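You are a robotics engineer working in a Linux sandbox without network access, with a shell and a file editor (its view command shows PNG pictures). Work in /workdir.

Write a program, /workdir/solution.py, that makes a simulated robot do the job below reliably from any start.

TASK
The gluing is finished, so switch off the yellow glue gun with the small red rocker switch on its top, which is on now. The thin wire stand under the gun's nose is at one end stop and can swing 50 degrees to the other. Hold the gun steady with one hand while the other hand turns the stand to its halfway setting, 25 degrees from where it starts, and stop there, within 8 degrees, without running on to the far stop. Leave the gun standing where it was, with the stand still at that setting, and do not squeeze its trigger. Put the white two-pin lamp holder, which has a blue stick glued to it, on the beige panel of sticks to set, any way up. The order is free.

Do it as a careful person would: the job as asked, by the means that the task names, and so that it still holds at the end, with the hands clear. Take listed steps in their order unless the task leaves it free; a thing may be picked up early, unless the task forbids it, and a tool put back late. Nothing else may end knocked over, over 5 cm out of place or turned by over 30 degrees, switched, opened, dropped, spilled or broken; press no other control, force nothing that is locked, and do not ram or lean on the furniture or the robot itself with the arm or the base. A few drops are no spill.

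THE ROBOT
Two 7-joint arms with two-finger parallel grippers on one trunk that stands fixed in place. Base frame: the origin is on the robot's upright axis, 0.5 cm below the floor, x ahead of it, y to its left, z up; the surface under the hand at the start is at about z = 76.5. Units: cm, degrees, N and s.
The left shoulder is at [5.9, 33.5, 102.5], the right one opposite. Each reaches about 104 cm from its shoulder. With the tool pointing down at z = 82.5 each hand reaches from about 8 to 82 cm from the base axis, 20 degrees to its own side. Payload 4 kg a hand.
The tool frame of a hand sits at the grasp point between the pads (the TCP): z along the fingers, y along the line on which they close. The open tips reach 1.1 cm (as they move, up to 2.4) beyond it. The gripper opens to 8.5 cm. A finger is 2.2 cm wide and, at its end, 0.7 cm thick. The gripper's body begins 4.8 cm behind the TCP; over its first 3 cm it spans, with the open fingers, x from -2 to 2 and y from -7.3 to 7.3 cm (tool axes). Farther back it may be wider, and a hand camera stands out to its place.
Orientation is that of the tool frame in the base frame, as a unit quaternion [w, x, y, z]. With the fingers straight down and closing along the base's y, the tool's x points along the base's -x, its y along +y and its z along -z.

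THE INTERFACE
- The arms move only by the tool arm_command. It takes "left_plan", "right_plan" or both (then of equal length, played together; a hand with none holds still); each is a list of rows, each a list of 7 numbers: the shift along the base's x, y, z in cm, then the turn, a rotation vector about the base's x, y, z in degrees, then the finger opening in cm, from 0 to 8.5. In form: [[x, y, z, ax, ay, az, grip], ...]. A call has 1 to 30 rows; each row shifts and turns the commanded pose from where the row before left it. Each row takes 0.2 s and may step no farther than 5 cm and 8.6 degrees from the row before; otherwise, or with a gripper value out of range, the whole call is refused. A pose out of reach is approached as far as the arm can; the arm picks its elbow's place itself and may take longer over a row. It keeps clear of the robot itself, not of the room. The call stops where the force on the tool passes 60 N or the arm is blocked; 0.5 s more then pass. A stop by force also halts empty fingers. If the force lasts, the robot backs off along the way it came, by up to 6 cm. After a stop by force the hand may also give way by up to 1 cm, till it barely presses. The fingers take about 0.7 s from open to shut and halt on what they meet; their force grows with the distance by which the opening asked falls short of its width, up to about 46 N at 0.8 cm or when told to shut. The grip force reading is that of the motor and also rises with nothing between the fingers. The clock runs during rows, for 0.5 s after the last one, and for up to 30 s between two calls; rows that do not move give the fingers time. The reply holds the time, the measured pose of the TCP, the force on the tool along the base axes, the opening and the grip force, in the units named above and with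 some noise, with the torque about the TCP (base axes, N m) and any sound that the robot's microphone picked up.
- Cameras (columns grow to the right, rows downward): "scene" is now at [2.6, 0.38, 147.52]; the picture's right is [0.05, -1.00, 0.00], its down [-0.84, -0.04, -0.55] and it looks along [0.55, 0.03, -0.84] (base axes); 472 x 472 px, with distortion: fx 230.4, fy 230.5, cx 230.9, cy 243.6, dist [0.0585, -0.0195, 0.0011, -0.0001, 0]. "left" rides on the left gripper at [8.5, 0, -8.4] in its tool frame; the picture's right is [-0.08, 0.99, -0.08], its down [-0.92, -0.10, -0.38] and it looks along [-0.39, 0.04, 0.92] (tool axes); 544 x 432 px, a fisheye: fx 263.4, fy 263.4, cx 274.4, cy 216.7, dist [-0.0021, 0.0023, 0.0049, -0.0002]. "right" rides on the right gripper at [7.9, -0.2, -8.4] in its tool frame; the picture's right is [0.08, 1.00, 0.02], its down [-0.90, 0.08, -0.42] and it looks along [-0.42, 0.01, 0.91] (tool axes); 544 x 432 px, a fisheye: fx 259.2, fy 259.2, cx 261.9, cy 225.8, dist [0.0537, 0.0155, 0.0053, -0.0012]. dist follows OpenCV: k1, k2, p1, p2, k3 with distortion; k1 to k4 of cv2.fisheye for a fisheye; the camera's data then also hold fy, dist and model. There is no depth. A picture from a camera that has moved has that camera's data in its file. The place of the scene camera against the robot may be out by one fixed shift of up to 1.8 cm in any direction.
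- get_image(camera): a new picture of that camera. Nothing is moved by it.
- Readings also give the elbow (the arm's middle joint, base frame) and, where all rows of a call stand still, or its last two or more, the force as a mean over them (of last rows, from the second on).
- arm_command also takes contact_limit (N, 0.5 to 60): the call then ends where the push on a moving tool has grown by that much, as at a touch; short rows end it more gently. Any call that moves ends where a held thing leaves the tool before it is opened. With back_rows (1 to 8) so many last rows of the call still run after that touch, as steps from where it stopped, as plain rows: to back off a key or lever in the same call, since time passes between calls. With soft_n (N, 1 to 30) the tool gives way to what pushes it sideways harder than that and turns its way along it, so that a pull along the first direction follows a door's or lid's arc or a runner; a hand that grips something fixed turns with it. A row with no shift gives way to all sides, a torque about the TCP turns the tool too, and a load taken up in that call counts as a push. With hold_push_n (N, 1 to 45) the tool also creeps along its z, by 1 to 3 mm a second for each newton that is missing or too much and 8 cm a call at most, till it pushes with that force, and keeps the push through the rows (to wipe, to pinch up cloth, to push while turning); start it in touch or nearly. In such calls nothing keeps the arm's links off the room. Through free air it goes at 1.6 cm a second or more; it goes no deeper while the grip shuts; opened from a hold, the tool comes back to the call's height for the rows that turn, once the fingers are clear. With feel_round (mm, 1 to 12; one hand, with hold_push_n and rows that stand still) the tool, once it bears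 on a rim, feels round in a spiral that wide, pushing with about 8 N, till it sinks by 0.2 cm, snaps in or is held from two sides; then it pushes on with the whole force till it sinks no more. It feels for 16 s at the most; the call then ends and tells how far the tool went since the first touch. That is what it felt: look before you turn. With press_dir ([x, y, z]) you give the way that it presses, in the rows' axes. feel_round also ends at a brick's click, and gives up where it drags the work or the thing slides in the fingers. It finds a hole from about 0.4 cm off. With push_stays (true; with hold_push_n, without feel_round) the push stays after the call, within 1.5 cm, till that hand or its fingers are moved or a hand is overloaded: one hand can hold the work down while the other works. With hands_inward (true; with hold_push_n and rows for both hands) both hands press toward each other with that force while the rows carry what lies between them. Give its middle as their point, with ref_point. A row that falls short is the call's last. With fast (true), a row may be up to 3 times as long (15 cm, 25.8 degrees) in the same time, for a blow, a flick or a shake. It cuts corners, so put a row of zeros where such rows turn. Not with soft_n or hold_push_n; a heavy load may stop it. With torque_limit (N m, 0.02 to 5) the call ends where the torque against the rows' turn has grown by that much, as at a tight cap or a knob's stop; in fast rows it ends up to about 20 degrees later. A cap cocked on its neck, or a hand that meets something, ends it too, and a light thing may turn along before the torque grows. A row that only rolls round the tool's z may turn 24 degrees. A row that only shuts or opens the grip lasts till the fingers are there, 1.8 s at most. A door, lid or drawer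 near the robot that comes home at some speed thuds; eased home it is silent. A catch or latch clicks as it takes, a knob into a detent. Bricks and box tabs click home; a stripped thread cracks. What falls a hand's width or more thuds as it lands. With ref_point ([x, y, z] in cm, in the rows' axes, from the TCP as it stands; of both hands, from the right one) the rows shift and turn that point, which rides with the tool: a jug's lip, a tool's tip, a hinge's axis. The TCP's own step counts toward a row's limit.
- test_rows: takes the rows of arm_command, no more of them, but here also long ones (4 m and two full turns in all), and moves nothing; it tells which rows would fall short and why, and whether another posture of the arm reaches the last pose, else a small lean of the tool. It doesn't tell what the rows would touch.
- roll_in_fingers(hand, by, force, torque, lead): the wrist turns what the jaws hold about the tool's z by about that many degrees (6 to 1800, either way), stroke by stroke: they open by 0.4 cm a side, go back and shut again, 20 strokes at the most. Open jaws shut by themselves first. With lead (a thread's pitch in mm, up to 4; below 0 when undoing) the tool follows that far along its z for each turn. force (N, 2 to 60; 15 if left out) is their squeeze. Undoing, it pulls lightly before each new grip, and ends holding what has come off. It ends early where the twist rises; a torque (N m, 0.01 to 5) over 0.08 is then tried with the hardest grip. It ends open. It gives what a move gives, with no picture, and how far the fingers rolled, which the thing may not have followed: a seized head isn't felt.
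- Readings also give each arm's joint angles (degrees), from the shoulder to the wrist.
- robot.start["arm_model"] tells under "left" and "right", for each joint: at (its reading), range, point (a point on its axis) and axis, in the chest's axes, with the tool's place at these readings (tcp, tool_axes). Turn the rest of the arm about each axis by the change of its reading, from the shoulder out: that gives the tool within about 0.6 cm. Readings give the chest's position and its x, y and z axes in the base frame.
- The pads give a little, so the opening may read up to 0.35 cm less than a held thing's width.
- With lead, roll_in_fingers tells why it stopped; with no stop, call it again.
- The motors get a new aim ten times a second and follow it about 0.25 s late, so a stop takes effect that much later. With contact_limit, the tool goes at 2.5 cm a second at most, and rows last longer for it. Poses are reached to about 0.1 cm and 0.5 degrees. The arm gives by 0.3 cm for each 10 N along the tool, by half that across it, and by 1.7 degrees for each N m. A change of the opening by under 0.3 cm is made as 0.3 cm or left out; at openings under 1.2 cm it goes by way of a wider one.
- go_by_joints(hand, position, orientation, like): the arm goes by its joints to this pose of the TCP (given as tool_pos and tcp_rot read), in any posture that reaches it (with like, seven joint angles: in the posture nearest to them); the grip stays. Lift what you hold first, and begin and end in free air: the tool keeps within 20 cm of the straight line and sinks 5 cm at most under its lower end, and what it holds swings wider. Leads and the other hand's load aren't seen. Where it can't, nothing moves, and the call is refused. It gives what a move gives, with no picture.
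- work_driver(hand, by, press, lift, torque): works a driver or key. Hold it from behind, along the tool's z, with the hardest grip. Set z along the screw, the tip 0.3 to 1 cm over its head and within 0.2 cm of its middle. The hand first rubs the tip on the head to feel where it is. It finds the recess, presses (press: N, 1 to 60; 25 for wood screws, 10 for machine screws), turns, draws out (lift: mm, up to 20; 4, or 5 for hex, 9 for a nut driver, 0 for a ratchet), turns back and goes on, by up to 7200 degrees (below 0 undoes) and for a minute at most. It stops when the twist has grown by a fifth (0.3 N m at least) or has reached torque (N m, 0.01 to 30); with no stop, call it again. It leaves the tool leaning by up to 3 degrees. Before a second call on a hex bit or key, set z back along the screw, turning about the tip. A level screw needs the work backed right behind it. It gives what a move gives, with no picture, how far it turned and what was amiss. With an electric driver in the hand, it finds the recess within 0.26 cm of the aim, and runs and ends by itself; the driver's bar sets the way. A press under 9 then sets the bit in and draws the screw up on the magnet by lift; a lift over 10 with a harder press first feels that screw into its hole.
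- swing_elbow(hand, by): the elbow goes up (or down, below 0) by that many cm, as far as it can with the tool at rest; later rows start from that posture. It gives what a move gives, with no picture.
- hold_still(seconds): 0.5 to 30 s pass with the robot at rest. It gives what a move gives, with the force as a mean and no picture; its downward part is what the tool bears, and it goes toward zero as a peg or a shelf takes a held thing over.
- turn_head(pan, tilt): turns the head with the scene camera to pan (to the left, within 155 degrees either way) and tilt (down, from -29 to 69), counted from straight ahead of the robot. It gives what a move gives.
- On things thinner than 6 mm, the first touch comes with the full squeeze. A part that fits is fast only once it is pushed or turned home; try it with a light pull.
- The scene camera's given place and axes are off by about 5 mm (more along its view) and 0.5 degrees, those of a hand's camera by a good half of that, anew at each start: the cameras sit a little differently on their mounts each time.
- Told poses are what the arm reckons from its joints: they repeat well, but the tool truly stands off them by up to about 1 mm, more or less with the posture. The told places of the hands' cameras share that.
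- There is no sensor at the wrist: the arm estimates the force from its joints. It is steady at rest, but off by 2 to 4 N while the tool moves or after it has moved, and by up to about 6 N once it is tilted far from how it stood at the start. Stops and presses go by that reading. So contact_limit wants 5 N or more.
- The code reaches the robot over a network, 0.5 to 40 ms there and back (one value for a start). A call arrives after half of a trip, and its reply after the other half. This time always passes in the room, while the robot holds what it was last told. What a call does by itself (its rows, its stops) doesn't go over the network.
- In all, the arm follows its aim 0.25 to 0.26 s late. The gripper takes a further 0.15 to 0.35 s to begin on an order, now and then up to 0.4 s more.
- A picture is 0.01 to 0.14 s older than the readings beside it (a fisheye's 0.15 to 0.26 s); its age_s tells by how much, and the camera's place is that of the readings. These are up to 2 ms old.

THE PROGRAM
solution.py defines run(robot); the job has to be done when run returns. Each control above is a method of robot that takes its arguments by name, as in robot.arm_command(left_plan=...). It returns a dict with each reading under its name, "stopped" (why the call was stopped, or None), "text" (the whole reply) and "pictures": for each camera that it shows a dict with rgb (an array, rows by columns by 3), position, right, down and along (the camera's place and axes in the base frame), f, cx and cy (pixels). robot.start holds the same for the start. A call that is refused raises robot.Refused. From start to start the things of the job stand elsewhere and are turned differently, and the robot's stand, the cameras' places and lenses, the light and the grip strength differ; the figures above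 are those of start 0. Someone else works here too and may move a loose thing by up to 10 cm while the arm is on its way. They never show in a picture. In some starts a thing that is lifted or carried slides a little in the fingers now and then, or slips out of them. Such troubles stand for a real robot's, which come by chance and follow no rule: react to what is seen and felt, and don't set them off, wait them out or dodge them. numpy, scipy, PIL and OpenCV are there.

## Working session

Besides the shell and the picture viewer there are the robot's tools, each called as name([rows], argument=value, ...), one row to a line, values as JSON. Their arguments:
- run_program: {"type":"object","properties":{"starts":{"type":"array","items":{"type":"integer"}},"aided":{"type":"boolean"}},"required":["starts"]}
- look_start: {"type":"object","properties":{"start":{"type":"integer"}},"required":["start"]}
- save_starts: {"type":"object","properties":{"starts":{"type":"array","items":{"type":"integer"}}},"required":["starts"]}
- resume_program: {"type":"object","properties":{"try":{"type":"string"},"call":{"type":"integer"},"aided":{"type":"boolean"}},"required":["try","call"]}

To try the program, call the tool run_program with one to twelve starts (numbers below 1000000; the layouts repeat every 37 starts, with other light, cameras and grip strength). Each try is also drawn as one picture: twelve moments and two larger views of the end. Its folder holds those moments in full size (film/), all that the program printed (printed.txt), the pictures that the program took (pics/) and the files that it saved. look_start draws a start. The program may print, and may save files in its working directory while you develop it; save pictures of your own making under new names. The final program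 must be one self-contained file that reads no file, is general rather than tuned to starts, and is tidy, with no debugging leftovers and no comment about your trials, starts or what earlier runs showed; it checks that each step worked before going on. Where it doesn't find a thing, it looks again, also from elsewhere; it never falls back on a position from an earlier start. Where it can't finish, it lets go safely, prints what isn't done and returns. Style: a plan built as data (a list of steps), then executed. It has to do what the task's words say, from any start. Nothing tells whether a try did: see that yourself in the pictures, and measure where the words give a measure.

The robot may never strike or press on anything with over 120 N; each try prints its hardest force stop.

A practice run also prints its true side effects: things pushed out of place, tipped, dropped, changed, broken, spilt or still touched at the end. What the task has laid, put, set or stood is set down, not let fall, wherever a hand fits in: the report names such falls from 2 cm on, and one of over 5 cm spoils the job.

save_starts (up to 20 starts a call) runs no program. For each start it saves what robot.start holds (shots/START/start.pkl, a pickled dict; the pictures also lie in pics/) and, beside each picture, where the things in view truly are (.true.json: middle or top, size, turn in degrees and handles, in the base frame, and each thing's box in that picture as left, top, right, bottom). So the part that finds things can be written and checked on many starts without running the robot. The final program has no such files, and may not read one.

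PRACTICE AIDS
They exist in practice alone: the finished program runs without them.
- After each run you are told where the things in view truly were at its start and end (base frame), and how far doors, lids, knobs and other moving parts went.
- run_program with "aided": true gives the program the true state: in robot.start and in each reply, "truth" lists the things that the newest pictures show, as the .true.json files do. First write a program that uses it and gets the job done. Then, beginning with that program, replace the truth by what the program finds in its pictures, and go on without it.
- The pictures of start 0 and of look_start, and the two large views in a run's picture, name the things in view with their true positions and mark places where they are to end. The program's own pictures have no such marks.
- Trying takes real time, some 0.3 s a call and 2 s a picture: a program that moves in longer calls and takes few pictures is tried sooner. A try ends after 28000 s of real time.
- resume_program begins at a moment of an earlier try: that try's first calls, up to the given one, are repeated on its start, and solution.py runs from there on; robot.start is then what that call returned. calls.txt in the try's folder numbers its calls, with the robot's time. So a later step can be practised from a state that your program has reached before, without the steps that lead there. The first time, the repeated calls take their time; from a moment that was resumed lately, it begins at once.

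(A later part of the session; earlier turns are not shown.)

run_program(starts=[10,11,12,14], aided=true)

```text
start 10: the program ran to its end; ended at 959 s after 1047 calls; force stops 0; side effects: none; picture: runs/020_start10/film.png
truly, at the start (base frame, cm): glue gun middle [82.7, -5.3, 80.4], turned 86.0 degrees; wire stand middle [83.3, 1.3, 77.8], turned to 0.0 degrees (shut 0.0, open 50.0); lamp holder middle [75.3, 18.7, 79.3], turned 151.0 degrees; stick panel middle [38.7, 0.1, 76.8], turned -131.0 degrees; stick lamp shade middle [41.0, 20.3, 81.0], turned -66.0 degrees; hot glue stick middle [60.3, -24.9, 77.5], turned -87.0 degrees; hot glue stick middle [62.0, -25.0, 77.5], turned -85.0 degrees; hot glue stick middle [63.7, -25.1, 77.5], turned -87.0 degrees; popsicle stick middle [59.7, -12.6, 76.7], turned 38.0 degrees; refill tray middle [62.9, -24.9, 77.4], turned -86.0 degrees; hot glue stick middle [65.4, -24.6, 77.5], turned -85.0 degrees; beige peg jaw middle [52.4, -38.0, 77.1], turned to -0.0 degrees (shut 0.0, open 19.0); wooden peg middle [51.9, -38.8, 77.1], turned -45.0 degrees; brown peg jaw middle [58.1, -36.8, 77.1], turned to -0.0 degrees (shut 0.0, open 19.0); popsicle stick middle [61.3, -7.7, 76.7], turned -2.0 degrees; wooden peg middle [57.5, -37.6, 77.1], turned -53.0 degrees
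truly, at the end (base frame, cm): glue gun switch middle [82.6, -4.3, 88.7], turned to -10.0 degrees (shut -10.0, open 10.0); glue gun middle [82.6, -5.2, 80.2], turned 84.0 degrees; wire stand middle [83.1, 0.1, 77.7], turned to 24.6 degrees (shut 0.0, open 50.0); lamp holder middle [45.0, 4.3, 78.7], turned 145.0 degrees; stick panel middle [38.7, 0.1, 76.8], turned -131.0 degrees; wooden peg middle [51.9, -38.8, 77.1], turned -45.0 degrees; beige peg jaw middle [52.4, -38.0, 77.1], turned to -0.0 degrees (shut 0.0, open 19.0); wooden peg middle [57.5, -37.6, 77.1], turned -53.0 degrees; brown peg jaw middle [58.1, -36.8, 77.1], turned to -0.0 degrees (shut 0.0, open 19.0); stick lamp shade middle [41.0, 20.3, 81.0], turned -66.0 degrees; popsicle stick middle [58.4, 47.8, 76.7], turned -68.0 degrees; hot glue stick middle [60.3, -24.9, 77.5], turned -87.0 degrees; hot glue stick middle [62.0, -25.0, 77.5], turned -85.0 degrees; popsicle stick middle [56.2, 54.0, 76.7], turned -4.0 degrees; hot glue stick middle [63.7, -25.1, 77.5], turned -87.0 degrees; refill tray middle [62.9, -24.9, 77.4], turned -86.0 degrees
truly, parts that move: wire stand turns from 0 (shut) to 50 (open) degrees: 0 at the start, 0 to 30.1 on the way, 24.6 at the end; beige peg jaw turns from 0 (shut) to 19 (open) degrees: -0 at the start, -0 to -0 on the way, -0 at the end; brown peg jaw turns from 0 (shut) to 19 (open) degrees: -0 at the start, -0 to -0 on the way, -0 at the end; glue gun switch turns from -10 (shut) to 10 (open) degrees: 10 at the start, -10 to 10 on the way, -10 at the end; glue gun trigger turns from 0 (shut) to 20 (open) degrees: -0 at the start, -0 to -0 on the way, -0 at the end; top right small parts cabinet drawer slides from 0 (shut) to 109 (open) mm: 0 at the start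, 0 to 0 on the way, 0 at the end; middle right small parts cabinet drawer slides from 0 (shut) to 109 (open) mm: 0 at the start, 0 to 0 on the way, 0 at the end; first table socket switch turns from -10 (shut) to 10 (open) degrees: -10 at the start, -10 to -10 on the way, -10 at the end
Could not carry the lamp holder over the panel: dev drop.
Could not look closely at the lamp holder: the lamp holder is not to be seen.
Could not look closely at the lamp holder: the lamp holder is not to be seen.
Could not look closely at the lamp holder: the left hand has no free way within its reach.
Could not look closely at the lamp holder: the lamp holder is not to be seen.
Could not look closely at the lamp holder: the lamp holder is not to be seen.
Could not look closely at the lamp holder: the lamp holder is not to be seen.
Not done: look closely at the lamp holder; pick up the lamp holder; carry the lamp holder over the panel; set the lamp holder down on the panel; check that the lamp holder lies on the panel.

start 11: the program ran to its end; ended at 955 s after 944 calls; force stops 0; side effects: holder was dropped, not set down; lamp holder was let fall 5 cm into its place; picture: runs/020_start11/film.png
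truly, at the start (base frame, cm): glue gun switch middle [80.5, -9.4, 89.1], turned to 10.0 degrees (shut -10.0, open 10.0); glue gun middle [80.2, -10.1, 80.6], turned 83.0 degrees; wire stand middle [81.0, -3.5, 78.1], turned to 0.0 degrees (shut 0.0, open 50.0); lamp holder middle [71.8, 14.0, 79.6], turned 166.0 degrees; stick panel middle [32.2, 9.5, 77.0], turned -76.0 degrees; stick lamp shade middle [44.4, 28.9, 81.2], turned -64.0 degrees; popsicle stick middle [48.9, -18.1, 76.9], turned 4.0 degrees; square-ended popsicle stick middle [72.3, 15.6, 79.6], turned 0.0 degrees; popsicle stick middle [60.2, 2.5, 76.9], turned -136.0 degrees; popsicle stick middle [52.4, 41.9, 76.9], turned -15.0 degrees; hot glue stick middle [56.7, -28.5, 77.7], turned -90.0 degrees; stick offcut middle [64.3, 38.7, 76.9], turned 85.0 degrees; hot glue stick middle [58.5, -28.7, 77.7], turned -88.0 degrees; popsicle stick middle [71.6, 9.3, 76.9], turned -174.0 degrees; refill tray middle [59.4, -28.7, 77.6], turned -89.0 degrees; hot glue stick middle [60.2, -28.9, 77.7], turned -90.0 degrees
truly, at the end (base frame, cm): glue gun switch middle [80.3, -8.9, 88.9], turned to -10.0 degrees (shut -10.0, open 10.0); glue gun middle [80.2, -9.9, 80.4], turned 83.0 degrees; wire stand middle [80.8, -4.7, 77.9], turned to 27.0 degrees (shut 0.0, open 50.0); lamp holder middle [34.0, 10.3, 79.2], turned -15.0 degrees; stick panel middle [31.4, 10.0, 77.0], turned -74.0 degrees; stick lamp shade middle [44.4, 28.9, 81.2], turned -64.0 degrees; wooden peg middle [59.4, -44.0, 77.3], turned -79.0 degrees; brown peg jaw middle [60.2, -43.6, 77.3], turned to -0.0 degrees (shut 0.0, open 19.0); popsicle stick middle [52.4, 41.9, 76.9], turned -15.0 degrees; beige peg jaw middle [49.0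, -47.2, 77.3], turned to -0.0 degrees (shut 0.0, open 19.0); wooden peg middle [48.1, -47.0, 77.3], turned -118.0 degrees; hot glue stick middle [56.7, -28.5, 77.7], turned -90.0 degrees; hot glue stick middle [58.5, -28.7, 77.7], turned -88.0 degrees; hot glue stick middle [60.2, -28.9, 77.7], turned -90.0 degrees; hot glue stick middle [61.8, -28.4, 77.7], turned -88.0 degrees; refill tray middle [59.4, -28.7, 77.6], turned -89.0 degrees
truly, parts that move: glue gun switch turns from -10 (shut) to 10 (open) degrees: 10 at the start, -10 to 10 on the way, -10 at the end; wire stand turns from 0 (shut) to 50 (open) degrees: 0 at the start, 0 to 34.2 on the way, 27 at the end; brown peg jaw turns from 0 (shut) to 19 (open) degrees: -0 at the start, -0 to -0 on the way, -0 at the end; beige peg jaw turns from 0 (shut) to 19 (open) degrees: -0 at the start, -0 to -0 on the way, -0 at the end; glue gun trigger turns from 0 (shut) to 20 (open) degrees: -0 at the start, -0 to -0 on the way, -0 at the end; first table socket switch turns from -10 (shut) to 10 (open) degrees: -10 at the start, -10 to -10 on the way, -10 at the end; second table socket switch turns from -10 (shut) to 10 (open) degrees: -10 at the start, -10 to -10 on the way, -10 at the end; third table socket switch turns from -10 (shut) to 10 (open) degrees: -10 at the start, -10 to -10 on the way, -10 at the end
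Could not carry the lamp holder over the panel: dev drop.
Could not look closely at the lamp holder: the lamp holder is not to be seen.
Could not look closely at the lamp holder: the lamp holder is not to be seen.
Could not look closely at the lamp holder: the lamp holder is not to be seen.
Could not look closely at the lamp holder: the lamp holder is not to be seen.
Could not look closely at the lamp holder: the lamp holder is not to be seen.
Could not look closely at the lamp holder: the lamp holder is not to be seen.
Not done: look closely at the lamp holder; pick up the lamp holder; carry the lamp holder over the panel; set the lamp holder down on the panel; check that the lamp holder lies on the panel.

start 12: the program ran to its end; ended at 1071 s after 930 calls; force stops 0; side effects: holder was dropped, not set down; lamp holder was let fall 5 cm into its place; picture: runs/020_start12/film.png
truly, at the start (base frame, cm): glue gun switch middle [83.7, -5.7, 89.0], turned to 10.0 degrees (shut -10.0, open 10.0); glue gun middle [83.4, -6.4, 80.6], turned 85.0 degrees; lamp holder middle [75.6, 18.1, 79.5], turned 178.0 degrees; stick panel middle [30.7, 6.6, 76.9], turned 42.0 degrees; lid middle [65.6, -7.9, 97.8], turned -78.0 degrees; water bottle middle [65.2, -8.1, 87.5], turned -78.0 degrees; stick lamp shade middle [46.0, 22.3, 81.1], turned -102.0 degrees; hot glue stick middle [60.6, -25.7, 77.7], turned -88.0 degrees; hot glue stick middle [62.3, -25.8, 77.7], turned -86.0 degrees; popsicle stick middle [57.7, -9.5, 76.9], turned 4.0 degrees; bead jar lid middle [60.3, 11.1, 85.6], turned -65.0 degrees; hot glue stick middle [64.1, -25.9, 77.7], turned -88.0 degrees; refill tray middle [63.2, -25.7, 77.5], turned -87.0 degrees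; hot glue stick middle [65.7, -25.4, 77.7], turned -86.0 degrees; popsicle stick middle [66.2, -15.1, 76.8], turned -19.0 degrees; bead jar middle [60.2, 11.1, 81.4], turned -65.0 degrees
truly, at the end (base frame, cm): glue gun switch middle [83.4, -5.1, 88.8], turned to -10.0 degrees (shut -10.0, open 10.0); glue gun middle [83.3, -6.1, 80.4], turned 83.0 degrees; wire stand middle [83.9, -0.9, 77.8], turned to 26.6 degrees (shut 0.0, open 50.0); lamp holder middle [39.0, 10.5, 78.7], turned 132.0 degrees; stick panel middle [30.7, 6.6, 76.9], turned 42.0 degrees; stick lamp shade middle [46.0, 22.3, 81.1], turned -102.0 degrees; beige peg jaw middle [50.9, -43.7, 77.2], turned to -0.0 degrees (shut 0.0, open 19.0); wooden peg middle [50.5, -44.5, 77.2], turned -39.0 degrees; wooden peg middle [60.3, -46.1, 77.2], turned -107.0 degrees; brown peg jaw middle [61.2, -46.1, 77.2], turned to -0.0 degrees (shut 0.0, open 19.0); popsicle stick middle [48.6, 47.2, 76.8], turned -30.0 degrees; lid middle [65.6, -7.9, 97.8], turned -78.0 degrees; hot glue stick middle [60.6, -25.7, 77.7], turned -88.0 degrees; hot glue stick middle [62.3, -25.8, 77.7], turned -86.0 degrees; bead jar lid middle [60.3, 11.1, 85.6], turned -65.0 degrees; hot glue stick middle [64.1, -25.9, 77.7], turned -88.0 degrees
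truly, parts that move: glue gun switch turns from -10 (shut) to 10 (open) degrees: 10 at the start, -10 to 10 on the way, -10 at the end; beige peg jaw turns from 0 (shut) to 19 (open) degrees: -0 at the start, -0 to -0 on the way, -0 at the end; brown peg jaw turns from 0 (shut) to 19 (open) degrees: -0 at the start, -0 to -0 on the way, -0 at the end; glue gun trigger turns from 0 (shut) to 20 (open) degrees: -0 at the start, -0 to -0 on the way, -0 at the end; wire stand turns from 0 (shut) to 50 (open) degrees: 0 at the start, 0 to 35.5 on the way, 26.6 at the end; top right small parts cabinet drawer slides from 0 (shut) to 109 (open) mm: 0 at the start, 0 to 0 on the way, 0 at the end; middle right small parts cabinet drawer slides from 0 (shut) to 109 (open) mm: 0 at the start, 0 to 0 on the way, 0 at the end; first table socket switch turns from -10 (shut) to 10 (open) degrees: -10 at the start, -10 to -10 on the way, -10 at the end
Could not carry the lamp holder over the panel: dev drop.
Could not look closely at the lamp holder: the lamp holder is not to be seen.
Could not look closely at the lamp holder: the lamp holder is not to be seen.
Could not look closely at the lamp holder: the lamp holder is not to be seen.
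Could not look closely at the lamp holder: the lamp holder is not to be seen.
Could not look closely at the lamp holder: the lamp holder is not to be seen.
Could not look closely at the lamp holder: the lamp holder is not to be seen.
Not done: look closely at the lamp holder; pick up the lamp holder; carry the lamp holder over the panel; set the lamp holder down on the panel; check that the lamp holder lies on the panel.

start 14: the program ran to its end; ended at 957 s after 821 calls; force stops 0; side effects: holder was dropped, not set down; lamp holder was let fall 5 cm into its place; picture: runs/020_start14/film.png
truly, at the start (base frame, cm): glue gun middle [80.3, -12.0, 80.4], turned 76.0 degrees; lamp holder middle [77.6, 10.7, 79.3], turned 169.0 degrees; stick panel middle [38.6, -5.7, 76.8], turned 88.0 degrees; lid middle [63.9, -1.9, 97.6], turned -133.0 degrees; stick lamp shade middle [48.3, 29.8, 81.0], turned -92.0 degrees; water bottle middle [63.9, -1.9, 87.2], turned -133.0 degrees; popsicle stick middle [55.4, 4.3, 76.7], turned 170.0 degrees; hot glue stick middle [54.9, -27.5, 77.5], turned -96.0 degrees; hot glue stick middle [56.5, -27.9, 77.5], turned -94.0 degrees; wooden peg middle [50.1, -37.4, 77.1], turned -84.0 degrees; beige peg jaw middle [50.9, -37.1, 77.1], turned to -0.0 degrees (shut 0.0, open 19.0); hot glue stick middle [58.2, -28.3, 77.5], turned -96.0 degrees; refill tray middle [57.4, -28.0, 77.4], turned -95.0 degrees; hot glue stick middle [59.9, -28.0, 77.5], turned -94.0 degrees; popsicle stick middle [52.4, -17.8, 76.7], turned 23.0 degrees; popsicle stick middle [56.7, -12.3, 76.7], turned 41.0 degrees
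truly, at the end (base frame, cm): glue gun switch middle [80.4, -11.0, 88.7], turned to -10.0 degrees (shut -10.0, open 10.0); glue gun middle [80.2, -11.8, 80.3], turned 75.0 degrees; wire stand middle [81.6, -6.5, 77.7], turned to 21.7 degrees (shut 0.0, open 50.0); lamp holder middle [37.2, 2.8, 78.7], turned 106.0 degrees; stick panel middle [38.6, -5.9, 76.8], turned 89.0 degrees; stick lamp shade middle [48.3, 29.8, 81.0], turned -92.0 degrees; beige peg jaw middle [50.9, -37.1, 77.1], turned to -0.0 degrees (shut 0.0, open 19.0); brown peg jaw middle [51.7, -47.6, 77.1], turned to -0.0 degrees (shut 0.0, open 19.0); wooden peg middle [50.9, -47.4, 77.1], turned -121.0 degrees; wooden peg middle [50.1, -37.4, 77.1], turned -84.0 degrees; popsicle stick middle [58.6, 43.9, 76.7], turned 20.0 degrees; hot glue stick middle [58.2, -28.3, 77.5], turned -96.0 degrees; hot glue stick middle [56.5, -27.9, 77.5], turned -94.0 degrees; hot glue stick middle [54.9, -27.5, 77.5], turned -96.0 degrees; hot glue stick middle [59.9, -28.0, 77.5], turned -94.0 degrees; refill tray middle [57.4, -28.0, 77.4], turned -95.0 degrees
truly, parts that move: beige peg jaw turns from 0 (shut) to 19 (open) degrees: -0 at the start, -0 to -0 on the way, -0 at the end; brown peg jaw turns from 0 (shut) to 19 (open) degrees: -0 at the start, -0 to -0 on the way, -0 at the end; glue gun switch turns from -10 (shut) to 10 (open) degrees: 10 at the start, -10 to 10 on the way, -10 at the end; wire stand turns from 0 (shut) to 50 (open) degrees: 0 at the start, 0 to 31.2 on the way, 21.7 at the end; glue gun trigger turns from 0 (shut) to 20 (open) degrees: -0 at the start, -0 to -0 on the way, -0 at the end; first table socket switch turns from -10 (shut) to 10 (open) degrees: -10 at the start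, -10 to -10 on the way, -10 at the end; second table socket switch turns from -10 (shut) to 10 (open) degrees: -10 at the start, -10 to -10 on the way, -10 at the end; third table socket switch turns from -10 (shut) to 10 (open) degrees: -10 at the start, -10 to -10 on the way, -10 at the end
Could not carry the lamp holder over the panel: dev drop.
Could not look closely at the lamp holder: the lamp holder is not to be seen.
Could not look closely at the lamp holder: the lamp holder is not to be seen.
Could not look closely at the lamp holder: the lamp holder is not to be seen.
Could not look closely at the lamp holder: the lamp holder is not to be seen.
Could not look closely at the lamp holder: the lamp holder is not to be seen.
Could not look closely at the lamp holder: the lamp holder is not to be seen.
Not done: look closely at the lamp holder; pick up the lamp holder; carry the lamp holder over the panel; set the lamp holder down on the panel; check that the lamp holder lies on the panel.
```

```bash
cd /workdir/dev && ls -la . src && ls ../runs | tail -30
```

```text
.:
total 580564
drwxr-xr-x 3 agent agent      4096 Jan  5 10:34 .
drwxr-xr-x 8 agent agent      4096 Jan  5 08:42 ..
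-rw-r--r-- 1 agent agent      2450 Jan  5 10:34 a.txt
-rw-r--r-- 1 agent agent      1452 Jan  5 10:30 b.txt
-rw-r--r-- 1 agent agent      1268 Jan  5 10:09 brief.py
-rw-r--r-- 1 agent agent       489 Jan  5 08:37 cal_007_start2.pkl
-rw-r--r-- 1 agent agent       489 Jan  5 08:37 cal_007_start5.pkl
-rw-r--r-- 1 agent agent       489 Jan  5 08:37 cal_009_start13.pkl
-rw-r--r-- 1 agent agent       489 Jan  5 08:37 cal_009_start16.pkl
-rw-r--r-- 1 agent agent       489 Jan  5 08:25 cal_009_start18.pkl
-rw-r--r-- 1 agent agent       489 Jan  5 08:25 cal_009_start21.pkl
-rw-r--r-- 1 agent agent       489 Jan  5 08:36 cal_010_start13.pkl
-rw-r--r-- 1 agent agent       489 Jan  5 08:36 cal_010_start16.pkl
-rw-r--r-- 1 agent agent       489 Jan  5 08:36 cal_010_start2.pkl
-rw-r--r-- 1 agent agent       489 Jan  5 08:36 cal_010_start21.pkl
-rw-r--r-- 1 agent agent       489 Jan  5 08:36 cal_010_start26.pkl
-rw-r--r-- 1 agent agent       489 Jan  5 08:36 cal_010_start3.pkl
-rw-r--r-- 1 agent agent       489 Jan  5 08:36 cal_010_start35.pkl
-rw-r--r-- 1 agent agent       489 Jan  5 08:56 cal_012_start7.pkl
-rw-r--r-- 1 agent agent       489 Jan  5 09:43 cal_018_start2.pkl
-rw-r--r-- 1 agent agent       489 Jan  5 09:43 cal_018_start7.pkl
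-rw-r--r-- 1 agent agent       489 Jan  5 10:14 cal_019_start0.pkl
-rw-r--r-- 1 agent agent       489 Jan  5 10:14 cal_019_start1.pkl
-rw-r--r-- 1 agent agent       489 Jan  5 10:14 cal_019_start3.pkl
-rw-r--r-- 1 agent agent       489 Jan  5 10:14 cal_019_start4.pkl
-rw-r--r-- 1 agent agent       489 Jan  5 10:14 cal_019_start5.pkl
-rw-r--r-- 1 agent agent       489 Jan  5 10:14 cal_019_start6.pkl
-rw-r--r-- 1 agent agent       489 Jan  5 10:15 cal_019_start8.pkl
-rw-r--r-- 1 agent agent       489 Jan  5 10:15 cal_019_start9.pkl
-rw-r--r-- 1 agent agent      2710 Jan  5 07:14 cam.py
-rw-r--r-- 1 agent agent      2048 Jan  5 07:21 camcorr.npy
-rw-r--r-- 1 agent agent       222 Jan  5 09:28 ed.py
-rw-r--r-- 1 agent agent      1288 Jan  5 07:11 ex1.py
-rw-r--r-- 1 agent agent      3219 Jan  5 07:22 ex2.py
-rw-r--r-- 1 agent agent      4214 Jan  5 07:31 ex3.py
-rw-r--r-- 1 agent agent      3652 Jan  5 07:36 ex4.py
-rw-r--r-- 1 agent agent      1050 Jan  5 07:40 ex5.py
-rw-r--r-- 1 agent agent      1708 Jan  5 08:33 ex6.py
-rw-r--r-- 1 agent agent      1298 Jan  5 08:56 ex7.py
-rw-r--r-- 1 agent agent      1756 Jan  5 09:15 ex8.py
-rw-r--r-- 1 agent agent      1569 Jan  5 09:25 ex9.py
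-rw-r--r-- 1 agent agent      3071 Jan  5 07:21 fing.py
-rw-r--r-- 1 agent agent      1647 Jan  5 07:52 fitgun.py
-rw-r--r-- 1 agent agent      2284 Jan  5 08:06 fitgun2.py
-rw-r--r-- 1 agent agent      1360 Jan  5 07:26 geo.py
-rw-r--r-- 1 agent agent      2942 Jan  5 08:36 h.py
-rw-r--r-- 1 agent agent      1248 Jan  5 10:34 inj.py
-rw-r--r-- 1 agent agent     84997 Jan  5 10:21 layouts.pkl
-rw-r--r-- 1 agent agent      2168 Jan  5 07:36 lib0.py
-rw-r--r-- 1 agent agent      3865 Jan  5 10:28 mc.py
-rw-r--r-- 1 agent agent       794 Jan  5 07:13 mont.py
-rw-r--r-- 1 agent agent      3263 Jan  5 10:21 rec.py
drwxr-xr-x 2 agent agent      4096 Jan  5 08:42 src
-rw-r--r-- 1 agent agent 593065524 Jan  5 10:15 stand.pkl
-rw-r--r-- 1 agent agent        73 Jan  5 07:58 t1.py
-rw-r--r-- 1 agent agent       220 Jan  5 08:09 t10.py
-rw-r--r-- 1 agent agent       614 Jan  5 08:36 t11.py
-rw-r--r-- 1 agent agent       354 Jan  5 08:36 t12.py
-rw-r--r-- 1 agent agent       346 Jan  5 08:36 t13.py
-rw-r--r-- 1 agent agent       837 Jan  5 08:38 t14.py
-rw-r--r-- 1 agent agent       816 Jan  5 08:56 t15.py
-rw-r--r-- 1 agent agent       546 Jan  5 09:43 t16.py
-rw-r--r-- 1 agent agent       361 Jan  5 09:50 t17.py
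-rw-r--r-- 1 agent agent       970 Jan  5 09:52 t18.py
-rw-r--r-- 1 agent agent       797 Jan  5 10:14 t19.py
-rw-r--r-- 1 agent agent       419 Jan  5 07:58 t2.py
-rw-r--r-- 1 agent agent       616 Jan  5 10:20 t20.py
-rw-r--r-- 1 agent agent       890 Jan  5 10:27 t21.py
-rw-r--r-- 1 agent agent       800 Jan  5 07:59 t3.py
-rw-r--r-- 1 agent agent       350 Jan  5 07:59 t4.py
-rw-r--r-- 1 agent agent       690 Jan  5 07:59 t5.py
-rw-r--r-- 1 agent agent       311 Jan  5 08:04 t6.py
-rw-r--r-- 1 agent agent       427 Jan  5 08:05 t7.py
-rw-r--r-- 1 agent agent       805 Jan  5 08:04 t8.py
-rw-r--r-- 1 agent agent       929 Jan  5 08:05 t9.py
-rw-r--r-- 1 agent agent       674 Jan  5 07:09 tab.py
-rw-r--r-- 1 agent agent     21407 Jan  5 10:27 v.png
-rw-r--r-- 1 agent agent   1002592 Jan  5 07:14 v2.png

src:
total 76
drwxr-xr-x 2 agent agent  4096 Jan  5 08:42 .
drwxr-xr-x 3 agent agent  4096 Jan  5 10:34 ..
-rw-r--r-- 1 agent agent  3341 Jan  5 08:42 10_geometry.py
-rw-r--r-- 1 agent agent  3703 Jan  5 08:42 20_shapes.py
-rw-r--r-- 1 agent agent  8135 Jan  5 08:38 30_pictures.py
-rw-r--r-- 1 agent agent  4684 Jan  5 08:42 40_table.py
-rw-r--r-- 1 agent agent  8180 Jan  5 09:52 50_things.py
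-rw-r--r-- 1 agent agent   918 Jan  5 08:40 55_stand.py
-rw-r--r-- 1 agent agent  3916 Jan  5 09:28 60_arms.py
-rw-r--r-- 1 agent agent  6303 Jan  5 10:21 70_bench.py
-rw-r--r-- 1 agent agent 14623 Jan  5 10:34 80_steps.py
-rw-r--r-- 1 agent agent  2247 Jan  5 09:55 90_plan.py
009_start7
010_start13
010_start16
010_start2
010_start21
010_start26
010_start3
010_start35
010_start7
011_start2
012_start7
013_start7
014_start7
015_start7
016_start7
017_start7
018_start2
018_start7
019_start0
019_start1
019_start3
019_start4
019_start5
019_start6
019_start8
019_start9
020_start10
020_start11
020_start12
020_start14
```

```bash
cd /workdir/dev && cat src/10_geometry.py src/20_shapes.py src/30_pictures.py src/40_table.py
```

```text
"""Switch off a glue gun, set its wire stand halfway, and put a lamp holder on a panel of sticks.

The right hand holds the gun by its handle while the left presses the rocker and turns the stand.
Everything is found with the hand cameras. Units: cm, degrees, N.
"""
import heapq
from dataclasses import dataclass
from functools import cached_property
from itertools import dropwhile, product
from typing import Callable

import cv2
import numpy as np
from scipy import ndimage
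from scipy.optimize import least_squares
from scipy.spatial.distance import cdist
from scipy.spatial.transform import Rotation

HANDS = ("left", "right")


class Trouble(Exception):
    """A step cannot go on as it is."""


# ---------------------------------------------------------------------------------------- geometry

X, Y, Z = np.eye(3)


def unit(vector):
    vector = np.asarray(vector, float)
    return vector / np.linalg.norm(vector, axis=-1, keepdims=True)


def length(vector):
    return np.linalg.norm(vector, axis=-1)


def turn(degrees):
    """The rotation matrix of a rotation vector in degrees."""
    return Rotation.from_rotvec(np.radians(degrees)).as_matrix()


def turn_between(start, end):
    """The rotation vector, in degrees, that leads from one set of axes to another."""
    return np.degrees(Rotation.from_matrix(end @ start.T).as_rotvec())


def axes_along(z, x_hint):
    z = unit(z)
    x = unit(x_hint - z * np.dot(x_hint, z))
    return np.column_stack([x, np.cross(z, x), z])


def slanted(heading, tilt):
    """The downward direction, tilted toward a heading."""
    return turn(Z * heading) @ turn(-Y * tilt) @ -Z


def lattice(*ranges):
    return np.stack(np.meshgrid(*ranges, indexing="ij"), -1)


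def slopes(function, nudges):
    """The derivatives of a function, by steps of the given sizes."""
    def derivatives(values):
        here = function(values)
        return np.column_stack([(function(values + nudge) - here) / nudge.sum() for nudge in np.diag(nudges)])
    return derivatives


class Pose:
    def __init__(self, place=(0, 0, 0), axes=np.eye(3)):
        self.place = np.array(place, float)
        self.axes = np.array(axes, float)

    def __call__(self, points):
        return np.asarray(points, float) @ self.axes.T + self.place

    def __matmul__(self, other):
        return Pose(self(other.place), self.axes @ other.axes)

    def inverse(self):
        return Pose(-self.place @ self.axes, self.axes.T)

    def shifted(self, shift):
        return Pose(self.place + shift, self.axes)

    def backed(self, distance):
        return self.shifted(-distance * self.axes[:, 2])

    def turned(self, degrees, about):
        return Pose(about + turn(degrees) @ (self.place - about), turn(degrees) @ self.axes)

    def toward(self, other, share):
        return Pose(self.place + share * (other.place - self.place),
                    turn(share * turn_between(self.axes, other.axes)) @ self.axes)

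    def gap(self, other):
        """Distance and angle to another pose."""
        return length(other.place - self.place), length(turn_between(self.axes, other.axes))

    def carry(self, balls):
        """Balls (rows of x, y, z, radius) moved from this frame to the outer one."""
        balls = np.asarray(balls, float)
        return np.column_stack([self(balls[:, :3]), balls[:, 3]])


# ------------------------------------------------------------------------------------------ shapes
# A ball is (x, y, z, radius). A part is the convex hull of some balls.

NO_BALLS = np.zeros((0, 4))


def string_of_balls(start, end, count):
    return np.linspace(start, end, count)


def mirrored(balls, axis=1):
    balls = np.array(balls, float)
    return np.vstack([balls, balls * np.where(np.arange(4) == axis, -1, 1)])


def gaps(places, radii, balls):
    """How far balls at some places are from the nearest of other balls."""
    apart = cdist(places.reshape(-1, 3), balls[:, :3]) - balls[:, 3]
    return apart.min(1, initial=99).reshape(places.shape[:-1]) - radii


def miss_distance(parts, eyes, rays):
    """By how far each ray misses the nearest part; below zero where it passes through."""
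    first = unit(np.cross(rays, [0.8, 0.59, 0.1]))
    across = np.stack([first, np.cross(rays, first)], 1)
    angles = np.linspace(0, 2 * np.pi, 24, endpoint=False)
    misses = []
    for balls in parts:
        flat = across @ (eyes[..., None] - balls[:, :3].T)
        tried = np.tile(angles, (len(rays), 1))
        for span in (0.2, 0.05, 0.012, 0):
            clear = (np.stack([np.cos(tried), np.sin(tried)], -1) @ flat - balls[:, 3]).min(2)
            tried = np.take_along_axis(tried, clear.argmax(1)[:, None], 1) + np.linspace(-span, span, 7)
        misses.append(clear.max(1))
    return np.min(misses, axis=0)


# The gripper, in the tool's frame. The pads' outline: start, end, outward direction, number of points.
PAD_OUTLINE = [((-1.11, 0, -2.4), (-1.11, 0, -0.6), -X, 10),
               ((-0.6, 0, 1.09), (0.6, 0, 1.09), Z, 10),
               ((0.95, 0.12, 0.93), (0.95, 0.55, 0.93), X + Z, 8),
               ((1.1, 0.635, 0.1), (1.1, 0.635, 0.6), Y, 5)]
PAD_THICKNESS = 0.635
FULLY_OPEN = 8.5
WRIST_TO_TCP = 30.95
WRIST_REACH = (28, 72.7)
SHOULDERS = {"left": np.array([5.9, 33.5, 102.5]), "right": np.array([5.6, -33.4, 102.5])}


def tip_reach(opening):
    """How far the fingertips reach beyond the TCP."""
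    return np.sqrt(5.75 ** 2 - (opening / 2 - 0.55) ** 2) - 3.3


def gripper_balls(opening):
    side, tip = opening / 2, tip_reach(opening)
    swing = np.radians(46) * (1 - opening / FULLY_OPEN)
    knuckle = (0.3, 3.06 + 3.15 * np.cos(swing) + 0.41 * np.sin(swing),
               -8.35 + 3.15 * np.sin(swing) - 0.41 * np.cos(swing), 0.8)
    pad = string_of_balls((0.7, side + 0.32, tip - 0.4, 0.45), (0.6, side + 0.45, tip - 3.4, 0.65), 5)
    back = string_of_balls((0, side + 0.6, tip - 1.2, 0.55), (0.3, side + 2.55, tip - 5.1, 0.75), 5)
    outer_link = string_of_balls(back[-1], knuckle, 5)
    inner_link = string_of_balls((1.1, side + 0.77, tip - 4.45, 0.85), (1.1, 1.32, -7.75, 0.9), 5)
    palm = [(0.9, 0.7, -6.4, 1.5), (1.3, 2, -8.8, 2.3)]
    return mirrored(mirrored(np.vstack([pad, back, outer_link, inner_link, palm]), 0))


def hand_balls(opening):
    wrist = string_of_balls((0, 0, -11, 4), (0, 0, -WRIST_TO_TCP, 4.7), 8)
    camera = string_of_balls((4.5, 0, -12, 2.2), (8.2, 0, -8.6, 2.6), 3)
    return np.vstack([gripper_balls(opening), wrist, camera, mirrored([(5, 2.3, -17, 2.5)])])


def swept(balls, route):
    """The places of balls all along a route of poses: places by balls by 3."""
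    places = [route[0](balls[:, :3])[None]]
    for start, end in zip(route, route[1:]):
        distance, angle = start.gap(end)
        shares = np.linspace(0, 1, 2 + int(distance / 1.5 + angle / 8))[1:, None]
        turned = balls[:, :3] @ start.axes.T @ turn(-shares * turn_between(start.axes, end.axes))
        places.append(turned + (start.place + shares * (end.place - start.place))[:, None])
    return np.concatenate(places)


# ---------------------------------------------------------------------------------------- pictures

def ramp(value, low, high):
    return np.clip((value - low) / (high - low), 0, 1)


def disc(radius):
    return cv2.getStructuringElement(cv2.MORPH_ELLIPSE, (2 * radius + 1,) * 2)


def sample(layer, pixels, outside=0.0):
    return ndimage.map_coordinates(layer, [pixels[..., 1], pixels[..., 0]], order=1, cval=outside)


class View:
    """A picture of a hand's fisheye camera, with how the hands stood at that time."""

    def __init__(self, picture, hand, tool, opening, other_hand):
        self.rgb = np.asarray(picture["rgb"], np.float32)
        self.place = np.array(picture["position"], float)
        self.axes = np.column_stack([picture[name] for name in ("right", "down", "along")])
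        self.told_mount = tool.inverse() @ Pose(self.place, self.axes)
        self.focus = np.array([picture["f"], picture["fy"]])
        self.middle = np.array([picture["cx"], picture["cy"]])
        self.lens = np.r_[np.asarray(picture["dist"])[::-1], 1]
        self.hand = hand
        self.tool = tool
        self.opening = opening
        self.other_hand = other_hand

    def correct(self, fault):
        """Takes in how the camera truly sits against its told place, as a pose in the tool's frame."""
        camera = self.tool @ fault @ self.told_mount
        self.place, self.axes = camera.place, camera.axes
        return self

    def project(self, points):
        local = (np.asarray(points) - self.place) @ self.axes
        aside = np.maximum(length(local[..., :2]), 1e-9)
        angle = np.minimum(np.arctan2(aside, local[..., 2]), 1.5)
        spread = angle * np.polyval(self.lens, angle ** 2) / aside
        return local[..., :2] * spread[..., None] * self.focus + self.middle

    def rays(self, pixels):
        flat = (np.asarray(pixels, float) - self.middle) / self.focus
        angle = bent = np.maximum(length(flat), 1e-9)[..., None]
        for _ in range(10):
            angle = bent / np.polyval(self.lens, angle ** 2)
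        return np.concatenate([flat / bent * np.sin(angle), np.cos(angle)], -1) @ self.axes.T

    def on_level(self, pixels, height):
        rays = self.rays(pixels)
        return self.place + rays * ((height - self.place[2]) / rays[..., 2:])

    @cached_property
    def colour(self):
        """The picture scaled so that the bare table is (1, 1, 1)."""
        smooth = cv2.GaussianBlur(self.rgb, (0, 0), 0.7)
        pixels = smooth[::4, ::4].reshape(-1, 3)
        pale = pixels[(pixels.min(1) > 0.7 * pixels.max(1)) & (pixels.max(1) < 248)]
        low, high = np.percentile(pale.sum(1), [55, 90])
        colour = smooth / np.median(pale[(pale.sum(1) >= low) & (pale.sum(1) <= high)], axis=0)
        glare = smooth.min(2) > 240
        colour[glare] = colour[glare].mean(1, keepdims=True)
        return colour

    @cached_property
    def brightness(self):
        return self.colour.mean(2)

    def ratio(self, upper, lower):
        return (self.colour[..., "rgb".index(upper)] + 0.02) / (self.colour[..., "rgb".index(lower)] + 0.02)

    @cached_property
    def yellow(self):
        return np.minimum(ramp(self.ratio("b", "g"), 0.8, 0.44), ramp(self.ratio("g", "r"), 0.38, 0.66))

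    @cached_property
    def red(self):
        return np.minimum(ramp(self.ratio("g", "r"), 0.7, 0.42), ramp(self.ratio("b", "r"), 0.85, 0.55))

    def darkness(self, radius):
        """How much darker narrow things are than what is round them."""
        green = self.colour[..., 1] + 0.01
        return 1 - green / cv2.morphologyEx(green, cv2.MORPH_CLOSE, disc(radius))

    @cached_property
    def blue(self):
        hue = cv2.dilate(ramp(cv2.blur(self.ratio("b", "g"), (3, 3)), 1.25, 1.55), disc(2))
        return np.minimum(hue, ramp(self.darkness(13), 0.15, 0.75))

    @cached_property
    def brown(self):
        return np.minimum(ramp(self.ratio("b", "r"), 0.94, 0.76), ramp(self.ratio("b", "g"), 0.4, 0.55))

    @cached_property
    def brass(self):
        return np.minimum(ramp(self.ratio("b", "r"), 0.97, 0.85), ramp(self.darkness(5), 0.1, 0.35))

    @cached_property
    def beige(self):
        return np.minimum(self.brown, ramp(self.colour[..., 1], 0.35, 0.55))

    @cached_property
    def white(self):
        return np.minimum(ramp(self.brightness, 0.25, 0.45), ramp(self.colour.min(2) / (self.colour.max(2) + 0.01), 0.7, 0.82))

    @cached_property
    def wire(self):
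        """Thin lines of any colour."""
        ground = cv2.medianBlur(self.rgb.astype(np.uint8), 15).astype(np.float32)
        contrast = length(cv2.GaussianBlur(self.rgb, (0, 0), 0.7) - ground) / (length(ground) + 20)
        return cv2.GaussianBlur(ramp(contrast, 0.04, 0.2), (0, 0), 1.2)

    def hidden_by(self, balls):
        mask = np.zeros(self.rgb.shape[:2], np.uint8)
        balls = balls[unit(balls[:, :3] - self.place) @ self.axes[:, 2] > 0.2]
        for pixel, ball in zip(self.project(balls[:, :3]), balls):
            radius = self.focus[0] * np.arcsin(min(1, 1.15 * ball[3] / length(ball[:3] - self.place)))
            cv2.circle(mask, tuple(int(value) for value in pixel), int(radius), 1, -1)
        return mask

    @cached_property
    def usable(self):
        """Where the picture shows the room, not the hands or the rim of the lens."""
        hands = self.hidden_by(np.vstack([self.tool.carry(gripper_balls(self.opening)), self.other_hand]))
        hands |= cv2.dilate(hands, disc(14)) & (self.colour.max(2) < 0.3) & (self.ratio("b", "g") < 1.25)
        rim = cv2.morphologyEx((self.rgb.max(2) < 12).astype(np.uint8), cv2.MORPH_OPEN, disc(4))
        return 1 - (cv2.dilate(hands, disc(3)) | cv2.dilate(rim, disc(8))).astype(np.float32)

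    def outline(self, name):
        """The places, between pixels, where a colour layer crosses one half."""
        layer, found = getattr(self, name), []
        for step in ((1, 0), (0, 1)):
            here, beyond = layer[:-1, :-1], layer[step[1]:, step[0]:][:len(layer) - 1, :layer.shape[1] - 1]
            crossing = (here > 0.5) != (beyond > 0.5)
            share = (0.5 - here[crossing]) / (beyond[crossing] - here[crossing])
            found.append(np.argwhere(crossing)[:, ::-1] + np.outer(share, step))
        found = np.vstack(found)
        return found[sample(self.usable, found) > 0.99]


def camera_offset(views):
    """Where the camera truly sits against its told place, from the outline of the open pads."""
    view = views[0].correct(Pose())
    points, along, outward = [], [], []
    for side, (start, end, out, count) in product((-1, 1), PAD_OUTLINE):
        mirror = np.array([1, side, 1])
        points += list((np.linspace(start, end, count) + Y * view.opening / 2) * mirror)
        along += [np.subtract(end, start) * mirror] * count
        outward += [out * mirror] * count
    points = np.array(points)

    def pixels(offset):
        return view.project(view.tool(points - offset))

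    normals = unit((pixels(-0.01 * np.array(along)) - pixels(0))[:, ::-1] * [-1, 1])
    normals *= np.sign(np.sum((pixels(-0.01 * np.array(outward)) - pixels(0)) * normals, 1))[:, None]
    grey = np.median([each.brightness for each in views], axis=0) + 0.03
    offsets = lattice(*[np.arange(-1.1, 1.11, 0.1)] * 3).reshape(-1, 1, 3)
    tried = pixels(offsets)
    contrast = sample(grey, tried + 2 * normals, 1) / sample(grey, tried - 2 * normals, 1)
    best = np.clip(np.log(contrast), 0, 1).mean(1).argmax()
    across = np.linspace(-3.95, 3.95, 80)
    profiles = sample(grey, tried[best][:, None] + across[:, None] * normals[:, None], 1)
    dark, light = profiles[:, :8].mean(1, keepdims=True), profiles[:, -8:].mean(1, keepdims=True)
    sharp = (light > 1.6 * dark)[:, 0]
    if sharp.mean() < 0.5:
        raise Trouble("the fingers do not stand out in the pictures")
    edges = tried[best] + normals * (4 - 8 * ramp(profiles, dark, light + 1e-6).mean(1, keepdims=True))

    def misfit(offset):
        return np.r_[np.sum((pixels(offset) - edges) * normals, 1)[sharp] / 0.4, offset / 0.25]

    return least_squares(misfit, offsets[best, 0], loss="soft_l1").x


# -------------------------------------------------------------------- the table and what stands on it

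WORK_AREA = ((18, 100), (-52, 52))
TALLEST = 24


def floor_plan(area, step, height):
    return lattice(np.arange(*area[0], step), np.arange(*area[1], step), [height])[:, :, 0]


def laid_flat(view, points):
    """The view's colours at a sheet of points; not a number where it does not show them."""
    pixels = view.project(points).astype(np.float32)
    colours = cv2.remap(view.colour, pixels, None, cv2.INTER_LINEAR)
    colours[cv2.remap(view.usable, pixels, None, cv2.INTER_LINEAR) < 0.99] = np.nan
    return np.ma.masked_invalid(colours)


def rough_table_height(views):
    """The height at which the flat things on the table fall together in all views."""
    def disagreement(height):
        points = floor_plan(((35, 90), (-40, 40)), 0.4, height)
        sheets = np.ma.stack([laid_flat(view, points)[..., 0] for view in views])
        return abs(sheets - sheets.mean(0)).mean()

    return min(np.arange(73.5, 79.6, 0.5), key=disagreement)


def calibrate(views):
    """The table's height and the fault of each camera's mount. The views are corrected by it."""
    offsets = {hand: Pose(camera_offset([view for view in views if view.hand == hand])) for hand in HANDS}

    def correct_all(values):
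        faults = {hand: Pose(axes=turn(angles)) @ offsets[hand] for hand, angles in zip(HANDS, (values[:3], values[3:6]))}
        for view in views:
            view.correct(faults[view.hand])
        return faults

    correct_all(np.zeros(7))
    points = floor_plan(((30, 100), (-55, 55)), 0.25, rough_table_height(views))
    sheets = np.ma.stack([laid_flat(view, points)[..., 0] for view in views])
    usual = np.ma.median(sheets, axis=0).filled(1)
    agreeing = ndimage.uniform_filter(abs(sheets - usual).filled(1), (0, 13, 13)) < 0.15
    edges = ndimage.maximum_filter(ndimage.gaussian_gradient_magnitude(usual, 1) > 0.1, 9) & (agreeing.sum(0) >= 4)
    points, agreeing = points[edges], agreeing[:, edges]
    layers = [cv2.GaussianBlur(view.colour[..., 0], (0, 0), 1) for view in views]

    def misfit(values):
        correct_all(values)
        seen = np.array([sample(layer, view.project(points + Z * values[6])) for view, layer in zip(views, layers)])
        return np.r_[(seen - np.average(seen, 0, agreeing))[agreeing], 0.1 * values]

    values = least_squares(misfit, np.zeros(7), slopes(misfit, [0.03] * 7), loss="cauchy", f_scale=0.1, max_nfev=15).x
    return points[0, 2] + values[6], correct_all(values)


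def hidden_table(views, points):
    """For each view, where on the table it shows something else than the other views do."""
    sheets = np.ma.stack([laid_flat(view, points) for view in views])
    usual = np.ma.median(sheets, axis=0).filled(1).astype(np.float32)
    usual[((sheets.min(3) > 0.75).sum(0) >= 2).filled(False) & (usual.min(2) < 0.5)] = 0.9
    lowest, highest = cv2.erode(usual, disc(2)), cv2.dilate(usual, disc(2))
    for sheet in sheets:
        known = ~sheet.mask[..., 0] & (sheets[..., 0].count(0) >= 3)
        sheet = np.where(known[..., None], sheet.data, usual)
        light = np.clip(128 * (sheet + 0.05) / (usual + 0.05), 1, 255).astype(np.uint8)
        sheet = sheet * 128 / cv2.medianBlur(light, 71)
        deep_shade = (sheet.max(2) < 0.22) & (sheet.max(2) > 2 * sheet.min(2))
        odd = ((np.maximum(lowest - sheet, sheet - highest).max(2) > 0.06) | deep_shade).astype(np.uint8)
        yield cv2.dilate(cv2.morphologyEx(odd, cv2.MORPH_CLOSE, disc(5)), disc(1)) * known, known


def obstacle_heights(views, table):
    """How high things stand over each square centimetre of the work area."""
    step = 0.33
    sheet = floor_plan(((26, 125), (-80, 80)), step, table)
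    room = np.stack([floor_plan(WORK_AREA, 1, table + height) for height in range(1, TALLEST + 1)])
    blocked, seen = np.zeros((2, *room.shape[:-1]))
    for view, (hidden, known) in zip(views, hidden_table(views, sheet)):
        behind = view.place + (room - view.place) * (table - view.place[2]) / (room[..., 2:] - view.place[2])
        cells = ((behind - sheet[0, 0]) / step)[..., 1::-1]
        blocked += sample(hidden.astype(np.float32), cells)
        seen += sample(known.astype(np.float32), cells)
    votes = blocked / (seen + 0.5) - 0.6
    return np.concatenate([np.zeros_like(votes[:1]), votes.cumsum(0)]).argmax(0)


def distance_to_obstacles(heights):
    """For each cubic centimetre over the work area, how far the nearest thing is that does not lie flat."""
    standing = np.where(heights > 2, heights, -1)
    return ndimage.distance_transform_edt(np.arange(TALLEST + 12) > standing[..., None])
```

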